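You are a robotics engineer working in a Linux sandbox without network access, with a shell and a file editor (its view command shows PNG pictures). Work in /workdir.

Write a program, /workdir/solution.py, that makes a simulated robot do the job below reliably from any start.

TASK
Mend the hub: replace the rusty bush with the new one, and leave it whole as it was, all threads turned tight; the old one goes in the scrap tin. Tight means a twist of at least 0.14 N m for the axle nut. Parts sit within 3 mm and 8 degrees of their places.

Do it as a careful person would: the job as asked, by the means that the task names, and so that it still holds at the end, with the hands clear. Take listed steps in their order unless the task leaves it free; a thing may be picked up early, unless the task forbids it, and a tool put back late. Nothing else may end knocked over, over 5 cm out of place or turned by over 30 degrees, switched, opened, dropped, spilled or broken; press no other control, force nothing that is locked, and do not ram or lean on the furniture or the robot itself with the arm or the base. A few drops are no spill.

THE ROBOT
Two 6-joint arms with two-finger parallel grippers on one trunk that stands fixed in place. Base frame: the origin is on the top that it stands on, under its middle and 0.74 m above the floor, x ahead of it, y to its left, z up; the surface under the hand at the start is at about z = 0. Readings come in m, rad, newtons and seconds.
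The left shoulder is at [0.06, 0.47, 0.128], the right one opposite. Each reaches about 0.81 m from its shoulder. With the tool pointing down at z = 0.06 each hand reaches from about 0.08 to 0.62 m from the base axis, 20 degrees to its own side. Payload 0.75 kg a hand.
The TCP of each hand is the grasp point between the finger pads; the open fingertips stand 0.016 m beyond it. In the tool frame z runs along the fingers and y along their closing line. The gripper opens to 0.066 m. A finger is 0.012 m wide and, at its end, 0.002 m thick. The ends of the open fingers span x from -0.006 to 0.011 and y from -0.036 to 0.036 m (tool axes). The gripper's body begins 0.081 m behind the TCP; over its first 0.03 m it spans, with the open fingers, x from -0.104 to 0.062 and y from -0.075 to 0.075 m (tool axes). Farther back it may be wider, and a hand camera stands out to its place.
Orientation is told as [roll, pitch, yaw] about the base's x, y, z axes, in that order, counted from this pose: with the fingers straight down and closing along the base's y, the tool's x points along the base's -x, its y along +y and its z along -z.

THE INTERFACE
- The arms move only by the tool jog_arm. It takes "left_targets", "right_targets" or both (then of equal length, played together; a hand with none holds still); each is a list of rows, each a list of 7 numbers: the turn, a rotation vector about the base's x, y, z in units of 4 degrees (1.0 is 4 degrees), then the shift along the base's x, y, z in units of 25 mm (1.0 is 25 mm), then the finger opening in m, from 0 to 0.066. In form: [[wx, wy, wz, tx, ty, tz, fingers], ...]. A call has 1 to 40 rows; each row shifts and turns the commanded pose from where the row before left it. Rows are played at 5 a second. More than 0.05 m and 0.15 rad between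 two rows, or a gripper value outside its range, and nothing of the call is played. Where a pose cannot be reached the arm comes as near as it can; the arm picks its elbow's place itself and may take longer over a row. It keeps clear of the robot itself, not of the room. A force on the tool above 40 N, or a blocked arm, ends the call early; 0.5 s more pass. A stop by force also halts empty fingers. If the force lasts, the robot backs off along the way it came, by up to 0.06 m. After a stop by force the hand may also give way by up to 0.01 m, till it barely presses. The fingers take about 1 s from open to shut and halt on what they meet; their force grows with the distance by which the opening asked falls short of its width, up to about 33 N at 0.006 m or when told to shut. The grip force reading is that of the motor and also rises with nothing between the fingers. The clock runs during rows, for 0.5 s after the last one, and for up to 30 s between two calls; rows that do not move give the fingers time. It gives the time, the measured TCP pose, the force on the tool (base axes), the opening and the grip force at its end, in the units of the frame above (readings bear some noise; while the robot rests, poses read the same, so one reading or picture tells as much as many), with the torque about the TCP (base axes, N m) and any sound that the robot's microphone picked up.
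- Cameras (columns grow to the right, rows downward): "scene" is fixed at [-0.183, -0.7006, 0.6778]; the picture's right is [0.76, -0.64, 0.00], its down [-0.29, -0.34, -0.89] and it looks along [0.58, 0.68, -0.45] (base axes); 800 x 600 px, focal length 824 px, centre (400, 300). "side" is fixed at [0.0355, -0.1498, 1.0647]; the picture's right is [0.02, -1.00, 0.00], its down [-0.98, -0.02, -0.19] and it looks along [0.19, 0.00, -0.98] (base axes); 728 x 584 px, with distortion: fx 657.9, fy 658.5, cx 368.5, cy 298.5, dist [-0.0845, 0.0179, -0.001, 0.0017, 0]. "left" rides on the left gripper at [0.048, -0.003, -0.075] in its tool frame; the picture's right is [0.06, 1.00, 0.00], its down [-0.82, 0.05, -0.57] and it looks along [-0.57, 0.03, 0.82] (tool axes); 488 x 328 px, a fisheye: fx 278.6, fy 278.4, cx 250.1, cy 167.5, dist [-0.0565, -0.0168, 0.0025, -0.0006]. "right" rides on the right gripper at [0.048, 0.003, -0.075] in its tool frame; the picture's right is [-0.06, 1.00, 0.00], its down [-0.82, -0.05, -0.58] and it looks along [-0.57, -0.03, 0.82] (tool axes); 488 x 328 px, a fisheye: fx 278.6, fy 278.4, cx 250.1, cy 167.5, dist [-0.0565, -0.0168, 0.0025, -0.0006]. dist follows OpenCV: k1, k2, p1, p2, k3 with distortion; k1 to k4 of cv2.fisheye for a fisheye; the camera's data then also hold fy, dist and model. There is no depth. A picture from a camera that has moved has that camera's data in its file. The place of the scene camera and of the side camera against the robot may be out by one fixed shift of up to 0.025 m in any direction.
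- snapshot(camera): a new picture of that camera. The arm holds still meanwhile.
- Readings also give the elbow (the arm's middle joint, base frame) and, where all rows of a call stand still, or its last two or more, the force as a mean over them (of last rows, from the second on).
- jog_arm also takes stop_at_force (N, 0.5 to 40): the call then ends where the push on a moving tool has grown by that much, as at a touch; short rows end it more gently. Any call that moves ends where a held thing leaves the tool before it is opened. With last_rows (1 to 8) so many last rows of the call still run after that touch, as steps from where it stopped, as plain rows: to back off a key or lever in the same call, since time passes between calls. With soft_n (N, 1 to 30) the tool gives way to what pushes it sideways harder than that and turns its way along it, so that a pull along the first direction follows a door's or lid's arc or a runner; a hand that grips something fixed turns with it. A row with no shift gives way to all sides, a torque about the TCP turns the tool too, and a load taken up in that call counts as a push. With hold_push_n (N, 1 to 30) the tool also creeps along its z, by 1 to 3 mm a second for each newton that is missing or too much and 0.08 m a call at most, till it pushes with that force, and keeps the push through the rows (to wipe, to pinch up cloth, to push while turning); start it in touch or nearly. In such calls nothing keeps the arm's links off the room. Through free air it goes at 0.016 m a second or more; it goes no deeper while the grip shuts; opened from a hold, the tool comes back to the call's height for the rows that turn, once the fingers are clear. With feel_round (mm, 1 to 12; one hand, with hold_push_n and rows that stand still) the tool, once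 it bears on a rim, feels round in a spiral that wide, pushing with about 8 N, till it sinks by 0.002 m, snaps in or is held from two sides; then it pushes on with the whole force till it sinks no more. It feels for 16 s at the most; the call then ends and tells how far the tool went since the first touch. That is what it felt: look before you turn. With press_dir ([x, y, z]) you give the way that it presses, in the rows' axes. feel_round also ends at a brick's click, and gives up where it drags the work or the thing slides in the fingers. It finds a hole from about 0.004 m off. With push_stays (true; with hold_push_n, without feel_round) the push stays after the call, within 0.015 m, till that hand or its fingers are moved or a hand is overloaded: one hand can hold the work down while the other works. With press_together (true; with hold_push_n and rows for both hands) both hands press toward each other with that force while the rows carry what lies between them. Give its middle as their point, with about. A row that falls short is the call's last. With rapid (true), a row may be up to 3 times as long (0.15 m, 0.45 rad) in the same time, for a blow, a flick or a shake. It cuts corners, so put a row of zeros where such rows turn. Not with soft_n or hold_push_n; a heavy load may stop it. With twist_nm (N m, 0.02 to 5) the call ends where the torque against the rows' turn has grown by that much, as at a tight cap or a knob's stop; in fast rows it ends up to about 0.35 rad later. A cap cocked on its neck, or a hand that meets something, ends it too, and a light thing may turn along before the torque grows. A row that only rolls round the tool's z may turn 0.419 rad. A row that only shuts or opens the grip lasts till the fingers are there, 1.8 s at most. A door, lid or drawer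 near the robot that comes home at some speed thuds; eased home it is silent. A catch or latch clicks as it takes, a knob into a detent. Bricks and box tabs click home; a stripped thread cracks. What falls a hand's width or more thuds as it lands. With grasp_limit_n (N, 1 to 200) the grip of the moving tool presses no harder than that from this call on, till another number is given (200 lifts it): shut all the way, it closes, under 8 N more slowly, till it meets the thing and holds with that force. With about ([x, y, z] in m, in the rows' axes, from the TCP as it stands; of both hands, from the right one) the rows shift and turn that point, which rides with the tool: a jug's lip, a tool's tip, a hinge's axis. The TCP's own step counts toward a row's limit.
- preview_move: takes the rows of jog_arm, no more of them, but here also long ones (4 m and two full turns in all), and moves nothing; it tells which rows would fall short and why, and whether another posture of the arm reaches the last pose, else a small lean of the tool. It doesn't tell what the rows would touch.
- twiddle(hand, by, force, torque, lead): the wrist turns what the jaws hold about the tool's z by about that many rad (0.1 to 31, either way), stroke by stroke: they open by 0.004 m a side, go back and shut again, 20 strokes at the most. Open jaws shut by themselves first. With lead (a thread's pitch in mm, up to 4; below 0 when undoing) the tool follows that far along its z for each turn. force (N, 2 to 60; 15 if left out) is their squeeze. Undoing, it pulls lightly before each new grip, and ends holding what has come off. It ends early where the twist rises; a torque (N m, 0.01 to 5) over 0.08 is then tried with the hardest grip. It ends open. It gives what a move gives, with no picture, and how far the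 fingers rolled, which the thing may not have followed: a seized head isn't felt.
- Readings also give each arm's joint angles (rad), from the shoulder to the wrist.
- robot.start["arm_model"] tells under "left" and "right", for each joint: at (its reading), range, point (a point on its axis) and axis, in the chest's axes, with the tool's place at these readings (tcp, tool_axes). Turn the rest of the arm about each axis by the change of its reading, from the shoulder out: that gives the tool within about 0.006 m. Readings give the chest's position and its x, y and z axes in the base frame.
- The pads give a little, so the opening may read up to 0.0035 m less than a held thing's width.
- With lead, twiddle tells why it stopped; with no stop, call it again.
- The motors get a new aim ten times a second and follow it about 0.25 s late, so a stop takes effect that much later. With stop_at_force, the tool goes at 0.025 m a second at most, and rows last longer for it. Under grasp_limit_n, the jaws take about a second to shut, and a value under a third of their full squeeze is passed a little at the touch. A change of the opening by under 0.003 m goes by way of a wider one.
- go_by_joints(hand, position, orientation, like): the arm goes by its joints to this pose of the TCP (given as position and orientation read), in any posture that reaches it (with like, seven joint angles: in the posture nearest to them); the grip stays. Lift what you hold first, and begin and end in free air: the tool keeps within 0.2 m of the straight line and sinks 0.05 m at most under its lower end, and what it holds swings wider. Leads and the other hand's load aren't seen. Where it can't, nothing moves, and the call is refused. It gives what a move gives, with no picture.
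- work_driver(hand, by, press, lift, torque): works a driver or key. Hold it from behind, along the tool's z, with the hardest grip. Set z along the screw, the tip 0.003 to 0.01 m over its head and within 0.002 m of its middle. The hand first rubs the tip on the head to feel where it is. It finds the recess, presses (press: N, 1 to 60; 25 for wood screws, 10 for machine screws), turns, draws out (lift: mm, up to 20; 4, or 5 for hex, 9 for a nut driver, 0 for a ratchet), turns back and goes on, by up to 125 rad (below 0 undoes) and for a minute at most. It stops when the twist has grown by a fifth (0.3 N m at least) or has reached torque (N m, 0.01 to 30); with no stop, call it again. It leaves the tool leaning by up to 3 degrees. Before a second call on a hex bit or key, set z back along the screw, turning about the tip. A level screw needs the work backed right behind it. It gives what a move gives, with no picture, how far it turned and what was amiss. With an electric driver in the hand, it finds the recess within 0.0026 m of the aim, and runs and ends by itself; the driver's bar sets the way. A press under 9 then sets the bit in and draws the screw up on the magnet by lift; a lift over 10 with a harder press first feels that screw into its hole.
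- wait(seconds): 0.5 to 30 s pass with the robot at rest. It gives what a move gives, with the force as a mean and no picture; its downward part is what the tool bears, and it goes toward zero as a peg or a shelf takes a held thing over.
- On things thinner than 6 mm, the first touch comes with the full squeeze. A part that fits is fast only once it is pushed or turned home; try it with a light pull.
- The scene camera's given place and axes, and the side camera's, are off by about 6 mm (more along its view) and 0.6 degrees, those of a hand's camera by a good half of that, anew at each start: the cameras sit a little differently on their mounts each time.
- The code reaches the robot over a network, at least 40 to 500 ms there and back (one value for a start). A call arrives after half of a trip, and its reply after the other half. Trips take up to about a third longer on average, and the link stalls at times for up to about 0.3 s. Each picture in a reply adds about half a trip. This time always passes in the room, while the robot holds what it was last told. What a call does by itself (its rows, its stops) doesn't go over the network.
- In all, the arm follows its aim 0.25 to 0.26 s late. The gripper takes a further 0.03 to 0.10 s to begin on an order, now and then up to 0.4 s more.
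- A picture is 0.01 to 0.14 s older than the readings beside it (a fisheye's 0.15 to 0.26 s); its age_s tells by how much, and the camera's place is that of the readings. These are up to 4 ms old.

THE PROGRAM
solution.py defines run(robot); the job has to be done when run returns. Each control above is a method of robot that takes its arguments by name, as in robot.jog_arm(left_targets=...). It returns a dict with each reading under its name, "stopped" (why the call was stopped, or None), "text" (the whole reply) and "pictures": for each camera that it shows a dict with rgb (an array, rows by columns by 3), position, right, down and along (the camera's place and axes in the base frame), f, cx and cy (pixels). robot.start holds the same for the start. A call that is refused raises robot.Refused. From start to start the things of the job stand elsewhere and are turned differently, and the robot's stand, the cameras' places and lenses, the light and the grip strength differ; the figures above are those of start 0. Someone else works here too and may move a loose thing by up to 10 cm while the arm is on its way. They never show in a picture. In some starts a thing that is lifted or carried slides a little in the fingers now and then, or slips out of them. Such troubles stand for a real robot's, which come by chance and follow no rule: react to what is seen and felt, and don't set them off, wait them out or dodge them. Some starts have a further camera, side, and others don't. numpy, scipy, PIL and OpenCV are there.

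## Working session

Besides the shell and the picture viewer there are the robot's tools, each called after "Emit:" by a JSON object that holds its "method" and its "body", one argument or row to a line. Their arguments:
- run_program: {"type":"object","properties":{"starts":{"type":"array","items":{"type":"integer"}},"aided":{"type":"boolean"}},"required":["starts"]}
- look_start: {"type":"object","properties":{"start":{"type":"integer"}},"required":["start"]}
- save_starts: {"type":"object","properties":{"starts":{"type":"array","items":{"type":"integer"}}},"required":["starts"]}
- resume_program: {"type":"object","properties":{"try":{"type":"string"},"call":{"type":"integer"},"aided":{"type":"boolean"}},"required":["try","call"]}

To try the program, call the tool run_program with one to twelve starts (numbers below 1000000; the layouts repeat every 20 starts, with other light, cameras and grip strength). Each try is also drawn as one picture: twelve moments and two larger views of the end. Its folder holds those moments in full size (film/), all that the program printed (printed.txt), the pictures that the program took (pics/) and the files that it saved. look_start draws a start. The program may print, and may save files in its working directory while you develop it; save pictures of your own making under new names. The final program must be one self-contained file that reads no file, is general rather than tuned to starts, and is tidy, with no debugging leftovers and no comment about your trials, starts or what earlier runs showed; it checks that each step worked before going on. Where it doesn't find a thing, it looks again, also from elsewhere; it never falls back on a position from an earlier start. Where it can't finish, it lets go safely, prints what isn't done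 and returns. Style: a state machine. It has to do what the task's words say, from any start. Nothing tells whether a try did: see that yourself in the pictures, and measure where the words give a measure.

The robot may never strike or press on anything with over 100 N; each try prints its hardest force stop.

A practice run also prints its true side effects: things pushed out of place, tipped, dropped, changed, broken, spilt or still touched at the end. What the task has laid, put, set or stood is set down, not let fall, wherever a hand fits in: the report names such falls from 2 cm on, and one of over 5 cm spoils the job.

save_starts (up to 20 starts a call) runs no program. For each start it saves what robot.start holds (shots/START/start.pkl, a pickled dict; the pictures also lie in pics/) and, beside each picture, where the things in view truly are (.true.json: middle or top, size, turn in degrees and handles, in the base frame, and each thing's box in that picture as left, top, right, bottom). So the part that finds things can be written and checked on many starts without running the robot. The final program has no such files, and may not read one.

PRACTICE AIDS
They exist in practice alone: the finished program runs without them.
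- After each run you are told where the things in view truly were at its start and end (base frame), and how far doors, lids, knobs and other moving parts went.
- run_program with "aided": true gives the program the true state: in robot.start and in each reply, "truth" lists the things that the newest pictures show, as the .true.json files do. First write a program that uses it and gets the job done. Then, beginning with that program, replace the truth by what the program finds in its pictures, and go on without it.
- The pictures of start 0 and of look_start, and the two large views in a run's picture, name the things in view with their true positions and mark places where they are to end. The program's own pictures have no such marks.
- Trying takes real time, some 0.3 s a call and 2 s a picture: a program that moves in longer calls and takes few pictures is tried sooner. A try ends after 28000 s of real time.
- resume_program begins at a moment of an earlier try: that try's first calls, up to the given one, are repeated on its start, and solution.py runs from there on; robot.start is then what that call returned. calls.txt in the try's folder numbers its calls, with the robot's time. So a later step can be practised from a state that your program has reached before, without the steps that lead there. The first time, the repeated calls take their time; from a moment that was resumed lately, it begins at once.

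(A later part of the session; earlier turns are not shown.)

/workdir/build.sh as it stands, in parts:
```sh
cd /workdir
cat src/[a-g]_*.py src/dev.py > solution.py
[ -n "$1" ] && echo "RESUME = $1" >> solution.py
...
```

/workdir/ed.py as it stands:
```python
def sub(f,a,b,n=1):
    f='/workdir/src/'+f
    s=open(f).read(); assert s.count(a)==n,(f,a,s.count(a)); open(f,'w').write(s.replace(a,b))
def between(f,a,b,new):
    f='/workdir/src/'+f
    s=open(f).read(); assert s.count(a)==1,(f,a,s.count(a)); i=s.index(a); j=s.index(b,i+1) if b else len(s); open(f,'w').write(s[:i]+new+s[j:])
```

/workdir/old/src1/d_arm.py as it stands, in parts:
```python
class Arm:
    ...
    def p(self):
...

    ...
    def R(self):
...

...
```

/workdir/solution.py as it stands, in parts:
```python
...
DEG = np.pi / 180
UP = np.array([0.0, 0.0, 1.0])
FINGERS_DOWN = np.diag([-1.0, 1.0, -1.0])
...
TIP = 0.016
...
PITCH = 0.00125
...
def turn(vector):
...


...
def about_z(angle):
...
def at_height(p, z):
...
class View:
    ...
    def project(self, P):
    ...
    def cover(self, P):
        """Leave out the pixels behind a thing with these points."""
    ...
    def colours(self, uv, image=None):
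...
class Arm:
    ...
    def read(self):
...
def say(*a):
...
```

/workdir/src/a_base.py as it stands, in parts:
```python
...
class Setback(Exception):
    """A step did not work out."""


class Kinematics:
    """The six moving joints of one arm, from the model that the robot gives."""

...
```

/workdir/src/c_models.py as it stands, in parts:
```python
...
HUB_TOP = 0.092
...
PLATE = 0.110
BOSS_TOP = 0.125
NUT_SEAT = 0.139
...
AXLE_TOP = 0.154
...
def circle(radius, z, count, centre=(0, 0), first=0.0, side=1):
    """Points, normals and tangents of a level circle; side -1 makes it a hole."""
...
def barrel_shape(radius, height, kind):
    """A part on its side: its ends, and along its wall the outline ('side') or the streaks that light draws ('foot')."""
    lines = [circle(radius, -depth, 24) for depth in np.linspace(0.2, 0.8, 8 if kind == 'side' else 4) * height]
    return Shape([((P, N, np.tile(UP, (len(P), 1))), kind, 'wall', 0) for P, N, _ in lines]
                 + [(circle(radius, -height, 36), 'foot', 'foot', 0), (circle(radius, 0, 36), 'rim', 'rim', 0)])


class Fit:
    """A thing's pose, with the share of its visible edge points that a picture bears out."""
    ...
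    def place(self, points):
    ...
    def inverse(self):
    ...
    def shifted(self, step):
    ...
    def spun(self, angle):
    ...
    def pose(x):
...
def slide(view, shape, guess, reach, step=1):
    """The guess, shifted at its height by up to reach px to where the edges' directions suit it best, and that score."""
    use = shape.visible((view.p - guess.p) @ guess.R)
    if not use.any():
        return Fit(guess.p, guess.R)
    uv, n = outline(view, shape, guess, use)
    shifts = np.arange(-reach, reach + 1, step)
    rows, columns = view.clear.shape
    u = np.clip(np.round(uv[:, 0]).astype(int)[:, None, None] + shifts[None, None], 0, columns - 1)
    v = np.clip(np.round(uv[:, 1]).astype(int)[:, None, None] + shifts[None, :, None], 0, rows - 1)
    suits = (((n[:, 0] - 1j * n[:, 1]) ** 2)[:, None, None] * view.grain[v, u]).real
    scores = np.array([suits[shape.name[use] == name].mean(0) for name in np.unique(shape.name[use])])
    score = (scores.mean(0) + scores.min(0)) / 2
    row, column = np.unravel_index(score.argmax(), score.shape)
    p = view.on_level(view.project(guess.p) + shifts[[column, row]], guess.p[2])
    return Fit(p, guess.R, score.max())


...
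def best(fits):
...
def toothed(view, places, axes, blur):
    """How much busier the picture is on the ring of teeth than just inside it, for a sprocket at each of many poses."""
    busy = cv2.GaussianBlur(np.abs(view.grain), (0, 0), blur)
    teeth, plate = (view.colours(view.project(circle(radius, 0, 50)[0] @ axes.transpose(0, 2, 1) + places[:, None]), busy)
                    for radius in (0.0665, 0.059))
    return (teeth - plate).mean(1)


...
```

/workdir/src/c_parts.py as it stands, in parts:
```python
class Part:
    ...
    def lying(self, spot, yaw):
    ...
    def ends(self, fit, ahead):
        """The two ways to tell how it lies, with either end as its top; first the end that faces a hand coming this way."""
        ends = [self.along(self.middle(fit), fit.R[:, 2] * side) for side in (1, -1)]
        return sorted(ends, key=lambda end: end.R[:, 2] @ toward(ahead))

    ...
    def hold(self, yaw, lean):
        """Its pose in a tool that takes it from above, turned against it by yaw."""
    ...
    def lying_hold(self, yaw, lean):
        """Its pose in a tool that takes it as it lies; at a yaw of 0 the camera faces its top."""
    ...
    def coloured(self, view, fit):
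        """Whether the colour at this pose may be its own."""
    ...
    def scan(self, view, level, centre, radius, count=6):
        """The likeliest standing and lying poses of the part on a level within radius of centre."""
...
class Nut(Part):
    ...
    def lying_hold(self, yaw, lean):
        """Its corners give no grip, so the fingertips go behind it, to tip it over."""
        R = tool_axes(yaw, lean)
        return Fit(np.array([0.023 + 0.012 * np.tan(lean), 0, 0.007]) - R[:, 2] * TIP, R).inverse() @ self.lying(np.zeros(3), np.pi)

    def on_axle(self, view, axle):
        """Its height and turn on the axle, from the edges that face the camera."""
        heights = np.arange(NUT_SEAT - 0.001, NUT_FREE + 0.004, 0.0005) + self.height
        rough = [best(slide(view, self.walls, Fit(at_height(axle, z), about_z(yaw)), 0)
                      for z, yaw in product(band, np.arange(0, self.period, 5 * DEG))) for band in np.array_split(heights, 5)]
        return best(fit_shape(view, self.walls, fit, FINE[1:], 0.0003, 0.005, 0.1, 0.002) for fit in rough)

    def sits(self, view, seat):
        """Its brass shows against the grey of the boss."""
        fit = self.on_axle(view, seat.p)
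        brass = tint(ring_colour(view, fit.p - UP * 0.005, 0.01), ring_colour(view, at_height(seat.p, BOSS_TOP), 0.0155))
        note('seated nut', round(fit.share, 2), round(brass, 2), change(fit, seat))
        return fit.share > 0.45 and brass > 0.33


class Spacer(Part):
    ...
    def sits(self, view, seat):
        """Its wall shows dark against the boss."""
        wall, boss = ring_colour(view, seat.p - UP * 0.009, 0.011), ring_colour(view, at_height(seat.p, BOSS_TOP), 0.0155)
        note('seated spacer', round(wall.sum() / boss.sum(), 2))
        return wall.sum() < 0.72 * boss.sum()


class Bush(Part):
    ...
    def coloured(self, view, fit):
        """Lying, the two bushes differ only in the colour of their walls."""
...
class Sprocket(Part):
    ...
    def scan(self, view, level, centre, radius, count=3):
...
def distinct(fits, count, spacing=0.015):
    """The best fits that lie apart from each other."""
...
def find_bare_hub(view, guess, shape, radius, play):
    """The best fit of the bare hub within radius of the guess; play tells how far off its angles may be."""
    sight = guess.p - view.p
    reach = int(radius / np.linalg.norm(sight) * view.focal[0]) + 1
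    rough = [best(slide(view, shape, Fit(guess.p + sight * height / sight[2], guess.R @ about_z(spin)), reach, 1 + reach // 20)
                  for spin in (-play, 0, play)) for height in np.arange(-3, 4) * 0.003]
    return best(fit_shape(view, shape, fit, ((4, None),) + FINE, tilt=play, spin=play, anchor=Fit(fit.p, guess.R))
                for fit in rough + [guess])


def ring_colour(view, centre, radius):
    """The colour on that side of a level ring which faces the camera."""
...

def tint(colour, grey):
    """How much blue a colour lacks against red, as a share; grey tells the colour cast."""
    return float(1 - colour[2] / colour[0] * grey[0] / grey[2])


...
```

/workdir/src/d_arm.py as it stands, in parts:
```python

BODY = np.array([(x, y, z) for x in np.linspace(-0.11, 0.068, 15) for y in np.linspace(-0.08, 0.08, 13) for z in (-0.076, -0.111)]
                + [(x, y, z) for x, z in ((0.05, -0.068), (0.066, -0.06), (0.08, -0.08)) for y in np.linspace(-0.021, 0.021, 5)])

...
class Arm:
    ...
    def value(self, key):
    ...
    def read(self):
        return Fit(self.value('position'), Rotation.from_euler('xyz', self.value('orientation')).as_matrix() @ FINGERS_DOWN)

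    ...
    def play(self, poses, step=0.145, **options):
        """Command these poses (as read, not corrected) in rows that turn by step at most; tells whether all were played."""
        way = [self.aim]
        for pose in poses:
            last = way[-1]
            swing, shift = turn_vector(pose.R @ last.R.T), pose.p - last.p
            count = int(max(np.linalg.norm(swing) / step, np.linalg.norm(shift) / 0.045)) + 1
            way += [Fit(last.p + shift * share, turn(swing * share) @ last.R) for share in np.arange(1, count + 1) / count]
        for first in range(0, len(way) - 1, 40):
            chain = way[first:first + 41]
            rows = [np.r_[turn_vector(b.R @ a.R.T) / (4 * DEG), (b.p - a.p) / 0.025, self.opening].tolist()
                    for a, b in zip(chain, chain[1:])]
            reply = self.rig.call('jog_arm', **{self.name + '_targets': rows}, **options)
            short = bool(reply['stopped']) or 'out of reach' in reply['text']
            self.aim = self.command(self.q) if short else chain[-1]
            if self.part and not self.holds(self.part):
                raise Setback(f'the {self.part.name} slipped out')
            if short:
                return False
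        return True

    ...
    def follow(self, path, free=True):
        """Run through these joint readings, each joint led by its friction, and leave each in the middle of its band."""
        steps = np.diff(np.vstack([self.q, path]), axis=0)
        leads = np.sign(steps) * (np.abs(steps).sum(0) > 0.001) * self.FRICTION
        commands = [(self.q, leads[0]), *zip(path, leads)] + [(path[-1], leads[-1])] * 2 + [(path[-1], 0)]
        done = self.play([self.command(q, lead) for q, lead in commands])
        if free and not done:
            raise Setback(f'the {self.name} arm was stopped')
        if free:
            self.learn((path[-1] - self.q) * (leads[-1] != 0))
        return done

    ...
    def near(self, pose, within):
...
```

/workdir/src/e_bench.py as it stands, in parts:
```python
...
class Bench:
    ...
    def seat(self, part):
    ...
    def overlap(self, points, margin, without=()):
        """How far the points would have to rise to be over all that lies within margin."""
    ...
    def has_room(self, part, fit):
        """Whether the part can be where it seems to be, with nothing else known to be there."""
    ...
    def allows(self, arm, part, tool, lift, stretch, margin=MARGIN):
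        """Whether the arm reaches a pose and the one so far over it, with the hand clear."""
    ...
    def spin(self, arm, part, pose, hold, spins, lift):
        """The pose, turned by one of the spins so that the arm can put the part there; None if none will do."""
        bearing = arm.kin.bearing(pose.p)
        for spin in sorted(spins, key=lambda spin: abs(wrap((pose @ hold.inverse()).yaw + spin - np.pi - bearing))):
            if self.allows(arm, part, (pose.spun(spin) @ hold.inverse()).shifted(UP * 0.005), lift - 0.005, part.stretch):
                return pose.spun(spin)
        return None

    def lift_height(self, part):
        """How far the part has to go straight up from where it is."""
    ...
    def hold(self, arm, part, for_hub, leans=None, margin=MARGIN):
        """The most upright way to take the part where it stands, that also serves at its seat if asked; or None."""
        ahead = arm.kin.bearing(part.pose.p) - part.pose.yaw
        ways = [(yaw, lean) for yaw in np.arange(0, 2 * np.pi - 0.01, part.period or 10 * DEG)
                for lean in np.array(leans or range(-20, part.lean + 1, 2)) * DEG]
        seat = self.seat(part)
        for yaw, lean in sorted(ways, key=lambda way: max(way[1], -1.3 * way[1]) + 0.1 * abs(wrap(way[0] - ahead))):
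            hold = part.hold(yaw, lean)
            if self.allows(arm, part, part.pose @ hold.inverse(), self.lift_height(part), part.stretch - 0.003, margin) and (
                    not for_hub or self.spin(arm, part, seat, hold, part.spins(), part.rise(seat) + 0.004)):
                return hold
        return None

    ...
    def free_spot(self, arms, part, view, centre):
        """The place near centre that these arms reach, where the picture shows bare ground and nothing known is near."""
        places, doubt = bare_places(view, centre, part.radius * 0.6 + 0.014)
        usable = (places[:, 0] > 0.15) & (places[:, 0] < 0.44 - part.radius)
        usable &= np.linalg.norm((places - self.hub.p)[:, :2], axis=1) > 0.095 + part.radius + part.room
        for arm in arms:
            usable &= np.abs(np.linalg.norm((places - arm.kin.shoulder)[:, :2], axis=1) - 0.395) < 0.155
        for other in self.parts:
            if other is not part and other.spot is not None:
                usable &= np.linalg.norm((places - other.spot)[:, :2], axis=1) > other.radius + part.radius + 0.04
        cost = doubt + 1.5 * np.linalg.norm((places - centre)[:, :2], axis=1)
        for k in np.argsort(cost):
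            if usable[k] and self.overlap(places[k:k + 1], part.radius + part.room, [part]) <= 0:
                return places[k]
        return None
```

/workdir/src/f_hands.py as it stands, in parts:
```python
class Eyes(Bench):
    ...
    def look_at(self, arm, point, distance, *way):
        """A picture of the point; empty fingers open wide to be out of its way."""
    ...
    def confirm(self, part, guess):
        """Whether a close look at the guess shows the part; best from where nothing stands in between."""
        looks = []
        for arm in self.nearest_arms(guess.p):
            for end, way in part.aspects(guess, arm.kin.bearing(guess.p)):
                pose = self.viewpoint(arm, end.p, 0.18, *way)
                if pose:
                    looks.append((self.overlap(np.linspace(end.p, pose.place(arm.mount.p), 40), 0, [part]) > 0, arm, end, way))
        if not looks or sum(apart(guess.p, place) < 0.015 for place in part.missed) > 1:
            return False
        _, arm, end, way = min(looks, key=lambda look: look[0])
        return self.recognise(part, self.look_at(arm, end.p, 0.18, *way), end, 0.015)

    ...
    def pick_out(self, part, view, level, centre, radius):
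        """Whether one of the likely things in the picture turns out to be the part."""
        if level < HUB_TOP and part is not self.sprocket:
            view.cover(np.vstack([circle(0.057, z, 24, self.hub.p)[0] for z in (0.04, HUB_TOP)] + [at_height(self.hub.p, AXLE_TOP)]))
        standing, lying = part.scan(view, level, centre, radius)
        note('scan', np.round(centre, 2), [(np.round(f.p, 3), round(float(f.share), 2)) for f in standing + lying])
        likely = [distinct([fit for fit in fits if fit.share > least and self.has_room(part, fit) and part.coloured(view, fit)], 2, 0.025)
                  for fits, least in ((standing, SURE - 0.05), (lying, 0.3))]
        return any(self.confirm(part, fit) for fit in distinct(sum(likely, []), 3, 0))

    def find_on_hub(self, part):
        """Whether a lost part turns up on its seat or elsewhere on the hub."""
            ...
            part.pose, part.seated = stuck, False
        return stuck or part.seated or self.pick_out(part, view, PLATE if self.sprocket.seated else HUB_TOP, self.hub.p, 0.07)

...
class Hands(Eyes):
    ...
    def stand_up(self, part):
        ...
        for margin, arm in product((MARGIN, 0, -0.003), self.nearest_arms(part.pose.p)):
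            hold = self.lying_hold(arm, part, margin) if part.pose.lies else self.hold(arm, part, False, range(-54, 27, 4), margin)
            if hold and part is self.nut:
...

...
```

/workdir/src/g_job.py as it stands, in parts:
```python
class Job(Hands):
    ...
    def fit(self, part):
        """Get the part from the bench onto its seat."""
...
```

```bash
cd /workdir && cat src/g_job.py
```

```text
class Job(Hands):
    """The state machine. Each state does one step, checks it and names the next state.

    After a setback the hands are freed and the same state begins anew, from what is then found on the bench.
    """

    def __init__(self, robot):
        super().__init__(robot)
        self.wrench, self.setbacks = None, 0

    def survey(self):
        for arm in self.arms:
            arm.go_home()
        self.find_hub()
        for arm in (self.right, self.left):
            self.visit_hub(arm)
        self.wrench = self.nearest_arms(self.hub.p)[0]
        return 'find_loose_things'

    def find_hub(self):
        for y in (0, 0.15, -0.15):
            point = np.array([0.34, y, PLATE])
            fits, _ = self.sprocket.scan(self.look_at(self.right, point, 0.25), PLATE - self.sprocket.height, point, 0.16)
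            if best(fits).share > SURE - 0.1:
                fit = self.sprocket.locate(self.look_at(self.right, best(fits).p, 0.19), best(fits), 0.02)
                note('hub', best(fits).share, fit.share, fit.p)
                if fit.share > SURE:
                    self.hub = Fit(at_height(fit.p, PLATE), about_z(fit.yaw))
                    self.right.correct(fit, self.hub)
                    for part in (self.nut, self.spacer, self.sprocket):
                        part.pose, part.seated = self.seat(part), True
                    return
        raise Setback('the hub is nowhere to be seen')

    def find_loose_things(self):
        self.find_tin(self.left)
        self.find(self.bush)
        self.choose_spot(self.right, self.sprocket)
        return 'take_off_nut'

    def sight_nut(self, view):
        """Note how high the nut sits on the axle and how it is turned, if the picture shows that well."""
        fit = self.nut.on_axle(view, self.hub.p)
        note('nut', round(fit.share, 2), np.round((fit.p - at_height(self.hub.p, 0.15)) * 1000, 1), round(fit.yaw / DEG))
        if fit.share > 0.45:
            self.nut.pose = Fit(at_height(self.hub.p, fit.p[2]), about_z(fit.yaw))

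    def nut_height(self):
        return self.nut.pose.p[2] - self.nut.height - NUT_SEAT

    def wrench_pose(self, arm, roll):
        """A grip on the nut's flats with the last joint at most that far rolled, anticlockwise from above."""
        bearing = arm.kin.bearing(self.hub.p)
        yaw = bearing + roll - np.sign(roll) * self.nut.period / 2
        yaw += wrap(self.nut.pose.yaw - yaw, self.nut.period)
        depth = self.nut.depth + np.clip(self.nut_height(), 0, 0.002)
        return arm.within_reach(Fit(self.nut.pose.p + UP * (TIP - depth), tool_axes(yaw)), self.nut.stretch)

    def reach_for_nut(self, arm):
        """Bring the fingers round the nut, unless they are there."""
        if apart(arm.tool.p, self.hub.p) < 0.01 and arm.tool.p[2] < self.nut.pose.p[2] + 0.012:
            return
        self.sight_nut(self.visit_hub(arm))
        arm.fingers(0.036)
        self.travel(arm, arm.within_reach(self.wrench_pose(arm, 0.5).shifted(UP * 0.016)))
        self.sight_nut(self.sight_hub(arm, arm.look()))
        arm.move(self.wrench_pose(arm, 0.5), speed=0.006)

    def grip_nut(self, arm, roll):
        """With the fingers round the nut: open, roll back and shut on its flats."""
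        arm.fingers(0.036)
        arm.roll(roll - np.sign(roll) * 0.2 - arm.rolled)
        self.sight_nut(self.sight_hub(arm, arm.look()))
        for within in (0.7 * MM, 1.7 * MM):
            arm.settle(self.wrench_pose(arm, roll), within, 4)
        note('grip', change(arm.tool, self.wrench_pose(arm, roll)))
        self.shut_on(arm, self.nut)

    def turn_nut(self, arm, angle, step=0.4, **options):
        """Turn the gripped nut anticlockwise from above; tells whether it went all the way."""
        before = arm.rolled
        done = arm.roll(angle, step, **options)
        turned = arm.rolled - before
        height = np.clip(self.nut.pose.p[2] + PITCH * turned / (2 * np.pi), NUT_SEAT + self.nut.height, self.nut.top + 0.001)
        self.nut.pose = Fit(at_height(self.hub.p, height), self.nut.pose.spun(turned).R)
        return done

    def unscrew_nut(self, arm):
        """Give the nut as many turns as its thread needs, and more while it does not come."""
        self.reach_for_nut(arm)
        needed = (NUT_FREE + 0.0008 - NUT_SEAT - self.nut_height()) / PITCH * 2 * np.pi
        for _ in range(4):
            while needed > 0:
                self.grip_nut(arm, -ROLL)
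                needed -= ROLL - arm.rolled
                self.turn_nut(arm, ROLL - arm.rolled)
            self.grip_nut(arm, 0.5)
            if self.lift(arm, self.nut):
                return
            needed = 3 * np.pi
        raise Setback('the nut does not come off')

    def take_off(self, arm, part):
        """Get the part off the hub and onto the bench."""
        if not part.seated:
            self.find(part)
        if part.pose.p[2] > HUB_TOP:
            self.choose_spot(arm, part)
            if part is self.nut and part.seated:
                self.unscrew_nut(arm)
            else:
                self.take(part, [arm])
            self.park(arm)

    def take_off_nut(self):
        self.take_off(self.wrench, self.nut)
        return 'take_off_spacer'

    def take_off_spacer(self):
        self.take_off(self.wrench, self.spacer)
        return 'take_off_sprocket'

    def take_off_sprocket(self):
        self.take_off(self.right, self.sprocket)
        return 'find_rusty_bush'

    def find_rusty_bush(self):
        view = self.visit_hub(self.left)
        shares = [rust(view, self.bush_seat(k).p) for k in range(4)]
        note('rust', np.round(shares, 2))
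        if max(shares) < sorted(shares)[-2] + 0.1:
            raise Setback('no bush shows as rusty')
        self.socket = int(np.argmax(shares))
        self.rusty.pose, self.rusty.seated = self.seat(self.rusty), True
        return 'scrap_rusty_bush'

    def scrap_rusty_bush(self):
        """Carry it low, and let go only over the tin's floor. The state ends when the bush shows in the tin."""
        arm, rusty = self.left, self.rusty
        view = self.find_tin(arm)
        if not rusty.seated:
            if holds_rust(view, self.tin):
                rusty.pose = rusty.standing(at_height(self.tin.p, BOARD))
            else:
                self.find(rusty)
            if self.in_tin(rusty):
                return 'fit_new_bush'
        self.take(rusty, [arm])
        for _ in range(4):
            rusty.spot = at_height(self.tin.p, BOARD)
            view = self.hover(arm, rusty.spot, 0.044)
            share = tin_scores(view, redness(view), grid(self.tin.p, 0.008, 0.004), self.tin.yaw, 0.3).max()
            note('tin under', round(share, 2))
            if share > SURE:
                break
            self.find_tin(arm)
        self.set_down(arm, at_height(self.tin.p, BOARD), beyond=-0.004)
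        return 'scrap_rusty_bush'

    def fit(self, part):
        """Get the part from the bench onto its seat."""
        if not part.seated:
            self.find(part)
        if part.seated:
            return
        arms = [self.right] if part is self.sprocket else self.nearest_arms(self.seat(part).p)
        arm = self.take(part, arms, for_hub=True)
        self.insert(arm)
        self.check_seat(arm, part)
        if not part.seated:
            raise Setback(f'the {part.name} does not show on its seat')

    def fit_new_bush(self):
        self.fit(self.bush)
        return 'fit_sprocket'

    def fit_sprocket(self):
        self.fit(self.sprocket)
        return 'fit_spacer'

    def fit_spacer(self):
        self.fit(self.spacer)
        return 'fit_nut'

    def fit_nut(self):
        self.fit(self.nut)
        self.reach_for_nut(self.wrench)
        return 'run_nut_down' if self.nut_height() > 0.0025 else 'lay_nut_down'

    def lay_nut_down(self):
        """A nut that slides over the thread is the wrong way up. From its side it can be tipped onto its other face."""
        arm, nut = self.wrench, self.nut
        if nut.seated:
            self.choose_spot(arm, nut)
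            self.reach_for_nut(arm)
            self.grip_nut(arm, 0.5)
            if not self.lift(arm, nut):
                return 'run_nut_down'
            self.park(arm)
        else:
            self.find(nut)
        hold = self.hold(arm, nut, False, [-34]) or self.hold(arm, nut, False, [-30])
        if hold and not nut.pose.lies:
            self.grab(arm, nut, hold)
            self.set_down(arm, nut.spot, [86, 82, 78, 74, 70])
        return 'fit_nut'

    def run_nut_down(self):
        arm = self.wrench
        self.reach_for_nut(arm)
        for _ in range(12):
            self.grip_nut(arm, ROLL)
            if not self.turn_nut(arm, -ROLL - arm.rolled, 0.3, twist_nm=0.12):
                if self.nut_height() < 0.003:
                    return 'tighten_nut'
                self.grip_nut(arm, -ROLL)
                self.turn_nut(arm, ROLL - arm.rolled)
        if self.nut_height() < 0.0025:
            arm.fingers(0.036)
            return 'lay_nut_down'
        raise Setback('the nut does not run down')

    def tighten_nut(self):
        """Turn in small steps till the twist is well over what is asked, or the flats begin to prise the fingers open."""
        arm = self.wrench
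        self.reach_for_nut(arm)
        self.grip_nut(arm, 1.5)
        gap, twists = arm.gap, []
        while len(twists) < 40 and arm.gap < gap + 0.0014 and sum(twists[-3:]) < 3 * 0.24:
            self.turn_nut(arm, -0.04)
            twists.append(arm.twist)
        note('twists', np.round(twists, 2))
        arm.fingers(0.036)
        arm.rise(0.025)
        self.sight_nut(self.visit_hub(arm))
        if np.mean(twists[-4:]) < 0.18 or self.nut_height() > 0.003:
            raise Setback('the nut is not tight')
        return 'withdraw'

    def withdraw(self):
        for arm in self.arms:
            self.send_home(arm)
        return 'done'

    def free_hands(self):
        """Put down what a hand still holds, note where a part was lost, and lift the open fingers clear."""
        for arm in self.arms:
            part = arm.part
            if part and arm.holds(part):
                arm.rise(0.01)
                if self.setbacks > 1 and part is not self.sprocket:
                    self.choose_spot(arm, part)
                self.set_down(arm, part.spot)
            elif part:
                part.pose = part.standing(at_height(arm.tool.p, BOARD / 2), (arm.tool @ arm.hold).yaw)
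                part.seated, arm.part = False, None
            if arm.opening < 0.03:
                arm.fingers(arm.gap + 0.016)
            if arm.tool.p[2] < 0.2:
                arm.rise(0.025)

    def work(self, state='survey'):
        troubled = False
        for _ in range(45):
            if state == 'done' or self.setbacks > 6:
                break
            try:
                if troubled:
                    self.free_hands()
                troubled = False
                checkpoint(self, state)
                state, self.setbacks = getattr(self, state)(), 0
            except (Setback, ValueError, cv2.error) as setback:
                say(f'{state}: {setback}')
                self.setbacks, troubled = self.setbacks + 1, True
        if state != 'done':
            self.give_up(state)

    def give_up(self, state):
        print(f'The hub is not mended: the step "{state.replace("_", " ")}" and those after it are not done.')
        for step in (self.free_hands, self.withdraw):
            try:
                step()
            except Setback as setback:
                print(setback)


def run(robot):
    Job(robot).work()
```

```bash
cd /workdir && cat > final.py <<'EOF'
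import glob, re, ast
HEAD = '''"""Mend the hub: swap the rusty bush for the new one and put the hub together again.

The nut, the spacer and the sprocket come off and are parked on the bench. The rusty bush goes into the scrap tin, the
new one into its socket, the parked parts go back on, and the nut is run down and turned tight. All things are found
with the hand cameras, by fitting their edges to the pictures. Lengths are in m and angles in rad.
"""
'''
text = ''.join(open(f).read() for f in sorted(glob.glob('src/[a-g]_*.py')))
lines = [l for l in text.split('\n') if not re.match(r'\s*(note|checkpoint)\(', l)]
text = HEAD + '\n'.join(lines).replace(' say(', ' print(')
text = re.sub(r'\n{4,}', '\n\n\n', text).rstrip('\n') + '\n'
open('solution.py', 'w').write(text)
tree = ast.parse(text)
names = {n.id for n in ast.walk(tree) if isinstance(n, ast.Name) and isinstance(n.ctx, ast.Load)} | {n.attr for n in ast.walk(tree) if isinstance(n, ast.Attribute) and isinstance(n.ctx, ast.Load)}
strings = {n.value for n in ast.walk(tree) if isinstance(n, ast.Constant) and isinstance(n.value, str)}
import builtins
defined = set(dir(builtins))
for n in ast.walk(tree):
    if isinstance(n, (ast.FunctionDef, ast.ClassDef)):
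        defined.add(n.name)
        if n.name not in names | strings and not n.name.startswith('__') and n.name != 'run': print('unused def', n.name)
    if isinstance(n, ast.FunctionDef):
        loads = {m.id for m in ast.walk(n) if isinstance(m, ast.Name) and isinstance(m.ctx, ast.Load)}
        for m in ast.walk(n):
            if isinstance(m, ast.Name) and isinstance(m.ctx, ast.Store) and m.id not in loads and m.id != '_': print('unused local', n.name, m.id)
        for a in n.args.args:
            if a.arg not in loads and a.arg != 'self': print('unused arg', n.name, a.arg)
    if isinstance(n, ast.Name) and isinstance(n.ctx, ast.Store): defined.add(n.id)
    if isinstance(n, ast.arg): defined.add(n.arg)
    if isinstance(n, ast.alias): defined.add(n.asname or n.name)
    if isinstance(n, ast.ExceptHandler) and n.name: defined.add(n.name)
    if isinstance(n, ast.Attribute) and isinstance(n.ctx, ast.Store) and n.attr not in names: print('unused attr', n.attr)
for n in tree.body:
    if isinstance(n, ast.Assign):
        for m in ast.walk(n):
            if isinstance(m, ast.Name) and isinstance(m.ctx, ast.Store) and m.id not in names: print('unused global', m.id)
for n in ast.walk(tree):
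    if isinstance(n, ast.Name) and isinstance(n.ctx, ast.Load) and n.id not in defined: print('undefined', n.id)
print(len(text.split('\n')), 'lines; longest', max(map(len, text.split('\n'))), 'over 120:', sum(len(l) > 120 for l in text.split('\n')))
EOF
python3 final.py && python3 -c "import solution" && grep -n "note(\|checkpoint\|open(\|pickle\|#" solution.py; awk 'length > 120 {print FILENAME": "FNR": "length}' src/[a-g]_*.py
```

```text
unused arg coloured view
unused arg coloured fit
unused arg locate depth
unused arg locate tilt
1981 lines; longest 138 over 120: 26
src/c_models.py: 108: 121
src/c_models.py: 198: 121
src/c_models.py: 238: 122
src/c_parts.py: 56: 124
src/c_parts.py: 162: 132
src/c_parts.py: 168: 126
src/c_parts.py: 174: 121
src/c_parts.py: 186: 122
src/c_parts.py: 284: 127
src/d_arm.py: 3: 130
src/d_arm.py: 4: 129
src/d_arm.py: 39: 124
src/d_arm.py: 108: 124
src/d_arm.py: 114: 123
src/d_arm.py: 150: 121
src/e_bench.py: 81: 122
src/e_bench.py: 99: 125
src/e_bench.py: 165: 121
src/f_hands.py: 107: 127
src/f_hands.py: 125: 133
src/f_hands.py: 128: 138
src/f_hands.py: 138: 126
src/f_hands.py: 248: 131
src/g_job.py: 25: 122
src/g_job.py: 46: 121
src/g_job.py: 86: 125
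src/g_job.py: 226: 122
```

```bash
cd /workdir && ls runs | tail -14; for s in 146 152 153; do echo == $s; cat runs/047_start$s/printed.txt | head -20; done; grep -n "no longer" -B14 -A14 runs/047_start152/trace.txt | cut -c1-170 | head -60
```

```text
045_start144
046_start134
047_start145
047_start146
047_start147
047_start148
047_start149
047_start150
047_start151
047_start152
047_start153
047_start154
047_start157
047_start160
== 146
[302] fit_spacer: the spacer is no longer where it was
== 152
[346] fit_nut: the axle nut is no longer where it was
== 153
[338] fit_nut: the axle nut is no longer where it was
471-338 733 l [360.3  52.9 144.6] [ -0.1  -0.4 -57.7] F [ 4 -5  2] Tz -0.02 gap 37.6    
472-339 736 l [359.4  53.4 169.7] [ -0.1  -0.4 -57.7] F [-1  3  0] Tz -0.01 gap 37.6    
473-340 738 l [357.2  65.2 180.5] [ -0.    1.  -54.3] F [ 1 -3 -3] Tz -0.01 gap 66.0    
474-341 snap72 l
475-   # hub 0.93 [-0.6 -0.3  0.8] [-0.   0.1 -0. ]
476-   # seated spacer 0.34
477-   # ===== fit_nut at call 341
478-342 745 l [255.2 275.5 128.4] [ -0.1   0.1 -46. ] F [ 2  0 -2] Tz 0.04 gap 66.0    
479-343 snap73 l
480-   # recognise axle nut 1.0 [-1.2 -0.4  3. ] [0.1 0.  0.9]
481-344 746 l [255.2 275.6 128.7] [ -0.    0.1 -45.9] F [ 2 -1 -2] Tz 0.05 gap 38.9    
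482-345 750 l [266.6 256.8  52.3] [  0.1  -0.2 -48.6] F [ 1 -1 -2] Tz 0.06 gap 38.9    
483-346 snap74 l
484-   # recognise axle nut 0.53 [ 8.3 -4.   8.4] [-0.  -0.  12.5]
485:   # fit_nut: the axle nut is no longer where it was
486-347 752 l [266.6 257.7  77.9] [  0.1  -0.3 -48.7] F [-1  1 -2] Tz 0.06 gap 38.9    
487-   # ===== fit_nut at call 347
488-348 755 l [254.1 274.2 132.3] [ -0.2  -0.1 -46.2] F [ 5 -6 -1] Tz 0.02 gap 65.8    
489-349 snap75 l
490-   # recognise axle nut 0.43 [10.  -8.6  5.2] [ 0.1  0.  -8.7]
491-350 758 l [241.2 285.9 157.9] [ -0.1  -0.4 -46.4] F [ 5 -6  2] Tz 0.02 gap 65.8    
492-351 snap76 l
493-   # scan [0.26 0.26 0.01] [(array([0.286, 0.237, 0.026]), 1.0), (array([0.382, 0.182, 0.017]), 0.4), (array([0.265, 0.17 , 0.01 ]), 0.48), (array([0.347, 0.189, 0.02
494-352 761 l [274.  254.9 131.2] [ -0.    0.1 -46.1] F [ 3 -3 -1] Tz 0.0 gap 65.8    
495-353 snap77 l
496-   # recognise axle nut 1.0 [0.8 0.4 0.1] [ 0.   0.  -0.1]
497-354 763 l [273.9 255.  131.1] [  0.1   0.1 -46.1] F [ 3 -2 -2] Tz 0.0 gap 38.8    
498-355 766 l [287.2 237.8  50.9] [  0.1  -0.  -52.1] F [ 1 -1 -2] Tz 0.02 gap 38.8    
499-356 snap78 l
```

```bash
cd /workdir && cp solution.py old/final_before_wrap.py && cat > wrapl.py <<'EOF'
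from ed import sub
sub('c_models.py', '"""A part on its side: its ends, and along its wall the outline (\'side\') or the streaks that light draws (\'foot\')."""',
 '"""A part on its side: its ends, and along its wall the outline (\'side\') or the streaks of light (\'foot\')."""')
sub('c_models.py', '"""The guess, shifted at its height by up to reach px to where the edges\' directions suit it best, and that score."""',
 '"""The guess, shifted at its height by up to reach px to where the edges\' directions suit it best."""')
sub('c_models.py', '''    teeth, plate = (view.colours(view.project(circle(radius, 0, 50)[0] @ axes.transpose(0, 2, 1) + places[:, None]), busy)
                    for radius in (0.0665, 0.059))''', '''    rings = [circle(radius, 0, 50)[0] @ axes.transpose(0, 2, 1) + places[:, None] for radius in (0.0665, 0.059)]
    teeth, plate = (view.colours(view.project(ring), busy) for ring in rings)''')
sub('c_parts.py', '"""The two ways to tell how it lies, with either end as its top; first the end that faces a hand coming this way."""',
 '"""The two ways to tell how it lies, either end as its top; first the end that faces a hand going ahead."""')
sub('c_parts.py', '''        return Fit(np.array([0.023 + 0.012 * np.tan(lean), 0, 0.007]) - R[:, 2] * TIP, R).inverse() @ self.lying(np.zeros(3), np.pi)''',
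'''        tips = np.array([0.023 + 0.012 * np.tan(lean), 0, 0.007])
        return Fit(tips - R[:, 2] * TIP, R).inverse() @ self.lying(np.zeros(3), np.pi)''')
sub('c_parts.py', '''np.arange(0, self.period, 5 * DEG))) for band in np.array_split(heights, 5)]''', '''np.arange(0, self.period, 5 * DEG)))
                 for band in np.array_split(heights, 5)]''')
sub('c_parts.py', '''        brass = tint(ring_colour(view, fit.p - UP * 0.005, 0.01), ring_colour(view, at_height(seat.p, BOSS_TOP), 0.0155))''',
'''        brass = tint(ring_colour(view, fit.p - UP * 0.005, 0.01), boss_colour(view, seat.p))''')
sub('c_parts.py', '''ring_colour(view, seat.p - UP * 0.009, 0.011), ring_colour(view, at_height(seat.p, BOSS_TOP), 0.0155)''', '''ring_colour(view, seat.p - UP * 0.009, 0.011), boss_colour(view, seat.p)''')
sub('c_parts.py', '''def tint(colour, grey):''', '''def boss_colour(view, axle):
    return ring_colour(view, at_height(axle, BOSS_TOP), 0.0155)


def tint(colour, grey):''')
sub('c_parts.py', '''    rough = [best(slide(view, shape, Fit(guess.p + sight * height / sight[2], guess.R @ about_z(spin)), reach, 1 + reach // 20)
                  for spin in (-play, 0, play)) for height in np.arange(-3, 4) * 0.003]''', '''    places = [guess.p + sight * height / sight[2] for height in np.arange(-3, 4) * 0.003]
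    rough = [best(slide(view, shape, Fit(place, guess.R @ about_z(spin)), reach, 1 + reach // 20)
                  for spin in (-play, 0, play)) for place in places]''')
sub('d_arm.py', '''BODY = np.array([(x, y, z) for x in np.linspace(-0.11, 0.068, 15) for y in np.linspace(-0.08, 0.08, 13) for z in (-0.076, -0.111)]
                + [(x, y, z) for x, z in ((0.05, -0.068), (0.066, -0.06), (0.08, -0.08)) for y in np.linspace(-0.021, 0.021, 5)])''',
'''BODY = np.array([*product(np.linspace(-0.11, 0.068, 15), np.linspace(-0.08, 0.08, 13), (-0.076, -0.111))]
                + [(x, y, z) for x, z in ((0.05, -0.068), (0.066, -0.06), (0.08, -0.08))
                   for y in np.linspace(-0.021, 0.021, 5)])''')
sub('d_arm.py', '''        return Fit(self.value('position'), Rotation.from_euler('xyz', self.value('orientation')).as_matrix() @ FINGERS_DOWN)''',
'''        turned = Rotation.from_euler('xyz', self.value('orientation')).as_matrix()
        return Fit(self.value('position'), turned @ FINGERS_DOWN)''')
sub('d_arm.py', '"""Command these poses (as read, not corrected) in rows that turn by step at most; tells whether all were played."""',
 '"""Command these poses (as read, not corrected) in rows that turn by step at most; tells whether all ran."""')
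sub('d_arm.py', '''            way += [Fit(last.p + shift * share, turn(swing * share) @ last.R) for share in np.arange(1, count + 1) / count]''',
'''            way += [Fit(last.p + shift * share, turn(swing * share) @ last.R)
                    for share in np.arange(1, count + 1) / count]''')
sub('d_arm.py', '"""Run through these joint readings, each joint led by its friction, and leave each in the middle of its band."""',
 '"""Run through these joint readings, each joint led by its friction and then left in the middle of its band."""')
sub('e_bench.py', '''            if self.allows(arm, part, (pose.spun(spin) @ hold.inverse()).shifted(UP * 0.005), lift - 0.005, part.stretch):''',
'''            tool = (pose.spun(spin) @ hold.inverse()).shifted(UP * 0.005)
            if self.allows(arm, part, tool, lift - 0.005, part.stretch):''')
sub('e_bench.py', '''            if self.allows(arm, part, part.pose @ hold.inverse(), self.lift_height(part), part.stretch - 0.003, margin) and (
''', '''            tool = part.pose @ hold.inverse()
            if self.allows(arm, part, tool, self.lift_height(part), part.stretch - 0.003, margin) and (
''')
sub('e_bench.py', '"""The place near centre that these arms reach, where the picture shows bare ground and nothing known is near."""',
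 '"""A place near centre that these arms reach, with bare ground in the picture and nothing known near it."""')
sub('f_hands.py', '''                    looks.append((self.overlap(np.linspace(end.p, pose.place(arm.mount.p), 40), 0, [part]) > 0, arm, end, way))''',
'''                    hidden = self.overlap(np.linspace(end.p, pose.place(arm.mount.p), 40), 0, [part]) > 0
                    looks.append((hidden, arm, end, way))''')
sub('f_hands.py', '''            view.cover(np.vstack([circle(0.057, z, 24, self.hub.p)[0] for z in (0.04, HUB_TOP)] + [at_height(self.hub.p, AXLE_TOP)]))''',
'''            body = [circle(0.057, z, 24, self.hub.p)[0] for z in (0.04, HUB_TOP)]
            view.cover(np.vstack(body + [at_height(self.hub.p, AXLE_TOP)]))''')
sub('f_hands.py', '''        likely = [distinct([fit for fit in fits if fit.share > least and self.has_room(part, fit) and part.coloured(view, fit)], 2, 0.025)
''', '''        likely = [distinct([fit for fit in fits
                            if fit.share > least and self.has_room(part, fit) and part.coloured(view, fit)], 2, 0.025)
''')
sub('f_hands.py', '''        return stuck or part.seated or self.pick_out(part, view, PLATE if self.sprocket.seated else HUB_TOP, self.hub.p, 0.07)''',
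'''        level = PLATE if self.sprocket.seated else HUB_TOP
        return stuck or part.seated or self.pick_out(part, view, level, self.hub.p, 0.07)''')
sub('f_hands.py', '''            hold = self.lying_hold(arm, part, margin) if part.pose.lies else self.hold(arm, part, False, range(-54, 27, 4), margin)''',
'''            hold = (self.lying_hold(arm, part, margin) if part.pose.lies
                    else self.hold(arm, part, False, range(-54, 27, 4), margin))''')
sub('g_job.py', '''            fits, _ = self.sprocket.scan(self.look_at(self.right, point, 0.25), PLATE - self.sprocket.height, point, 0.16)''',
'''            view = self.look_at(self.right, point, 0.25)
            fits, _ = self.sprocket.scan(view, PLATE - self.sprocket.height, point, 0.16)''')
sub('g_job.py', '''        height = np.clip(self.nut.pose.p[2] + PITCH * turned / (2 * np.pi), NUT_SEAT + self.nut.height, self.nut.top + 0.001)''',
'''        height = np.clip(self.nut.pose.p[2] + PITCH * turned / (2 * np.pi),
                         NUT_SEAT + self.nut.height, self.nut.top + 0.001)''')
sub('g_job.py', '"""Turn in small steps till the twist is well over what is asked, or the flats begin to prise the fingers open."""',
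 '"""Turn in small steps till the twist is well over what is asked, or the flats prise the fingers open."""')
EOF
cp -r src old/src11; python3 wrapl.py && python3 final.py && python3 -c "
import solution, numpy as np, importlib.util as u
s=u.spec_from_file_location('o','old/final_before_wrap.py'); o=u.module_from_spec(s); s.loader.exec_module(o)
print(np.array_equal(o.BODY, solution.BODY))" && diff old/final_before_wrap.py solution.py | grep '^>' | wc -l; awk 'length > 120 {print FNR": "length}' solution.py; head -30 solution.py; cp solution.py old/final1.py
```

```text
unused arg coloured view
unused arg coloured fit
unused arg locate depth
unused arg locate tilt
2000 lines; longest 120 over 120: 0
True
47
"""Mend the hub: swap the rusty bush for the new one and put the hub together again.

The nut, the spacer and the sprocket come off and are parked on the bench. The rusty bush goes into the scrap tin, the
new one into its socket, the parked parts go back on, and the nut is run down and turned tight. All things are found
with the hand cameras, by fitting their edges to the pictures. Lengths are in m and angles in rad.
"""
from functools import cached_property
from itertools import product

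import cv2
import numpy as np
from scipy.optimize import least_squares
from scipy.spatial.transform import Rotation

MM = 1e-3
DEG = np.pi / 180
UP = np.array([0.0, 0.0, 1.0])
FINGERS_DOWN = np.diag([-1.0, 1.0, -1.0])
OPEN = 0.066
TIP = 0.016
HOVER = 0.007
MARGIN = 0.005
ROLL = 2.75
NEAR, FAR = 0.06, 0.47
LINE = 2
SURE = 0.6
PITCH = 0.00125


def unit(v):
```

```bash
cd /workdir && python3 - <<'EOF'
from ed import sub
sub('a_base.py', '''    """A step did not work out."""
''', '''    """A step did not work out."""


TROUBLES = (Setback, ValueError, cv2.error)
''')
sub('g_job.py', 'except (Setback, ValueError, cv2.error) as setback:', 'except TROUBLES as setback:')
sub('g_job.py', '''            except Setback as setback:
                print(setback)''', '''            except TROUBLES as setback:
                print(setback)''')
sub('g_job.py', 'if self.setbacks > 1 and part is not self.sprocket:', 'if part.spot is None or self.setbacks > 1 and part is not self.sprocket:')
EOF
python3 final.py && python3 -c "import solution" && cp solution.py old/final1.py && tail -62 solution.py
```

```text
unused arg coloured view
unused arg coloured fit
unused arg locate depth
unused arg locate tilt
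2003 lines; longest 120 over 120: 0
        self.reach_for_nut(arm)
        self.grip_nut(arm, 1.5)
        gap, twists = arm.gap, []
        while len(twists) < 40 and arm.gap < gap + 0.0014 and sum(twists[-3:]) < 3 * 0.24:
            self.turn_nut(arm, -0.04)
            twists.append(arm.twist)
        arm.fingers(0.036)
        arm.rise(0.025)
        self.sight_nut(self.visit_hub(arm))
        if np.mean(twists[-4:]) < 0.18 or self.nut_height() > 0.003:
            raise Setback('the nut is not tight')
        return 'withdraw'

    def withdraw(self):
        for arm in self.arms:
            self.send_home(arm)
        return 'done'

    def free_hands(self):
        """Put down what a hand still holds, note where a part was lost, and lift the open fingers clear."""
        for arm in self.arms:
            part = arm.part
            if part and arm.holds(part):
                arm.rise(0.01)
                if part.spot is None or self.setbacks > 1 and part is not self.sprocket:
                    self.choose_spot(arm, part)
                self.set_down(arm, part.spot)
            elif part:
                part.pose = part.standing(at_height(arm.tool.p, BOARD / 2), (arm.tool @ arm.hold).yaw)
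                part.seated, arm.part = False, None
            if arm.opening < 0.03:
                arm.fingers(arm.gap + 0.016)
            if arm.tool.p[2] < 0.2:
                arm.rise(0.025)

    def work(self, state='survey'):
        troubled = False
        for _ in range(45):
            if state == 'done' or self.setbacks > 6:
                break
            try:
                if troubled:
                    self.free_hands()
                troubled = False
                state, self.setbacks = getattr(self, state)(), 0
            except TROUBLES as setback:
                print(f'{state}: {setback}')
                self.setbacks, troubled = self.setbacks + 1, True
        if state != 'done':
            self.give_up(state)

    def give_up(self, state):
        print(f'The hub is not mended: the step "{state.replace("_", " ")}" and those after it are not done.')
        for step in (self.free_hands, self.withdraw):
            try:
                step()
            except TROUBLES as setback:
                print(setback)


def run(robot):
    Job(robot).work()
```

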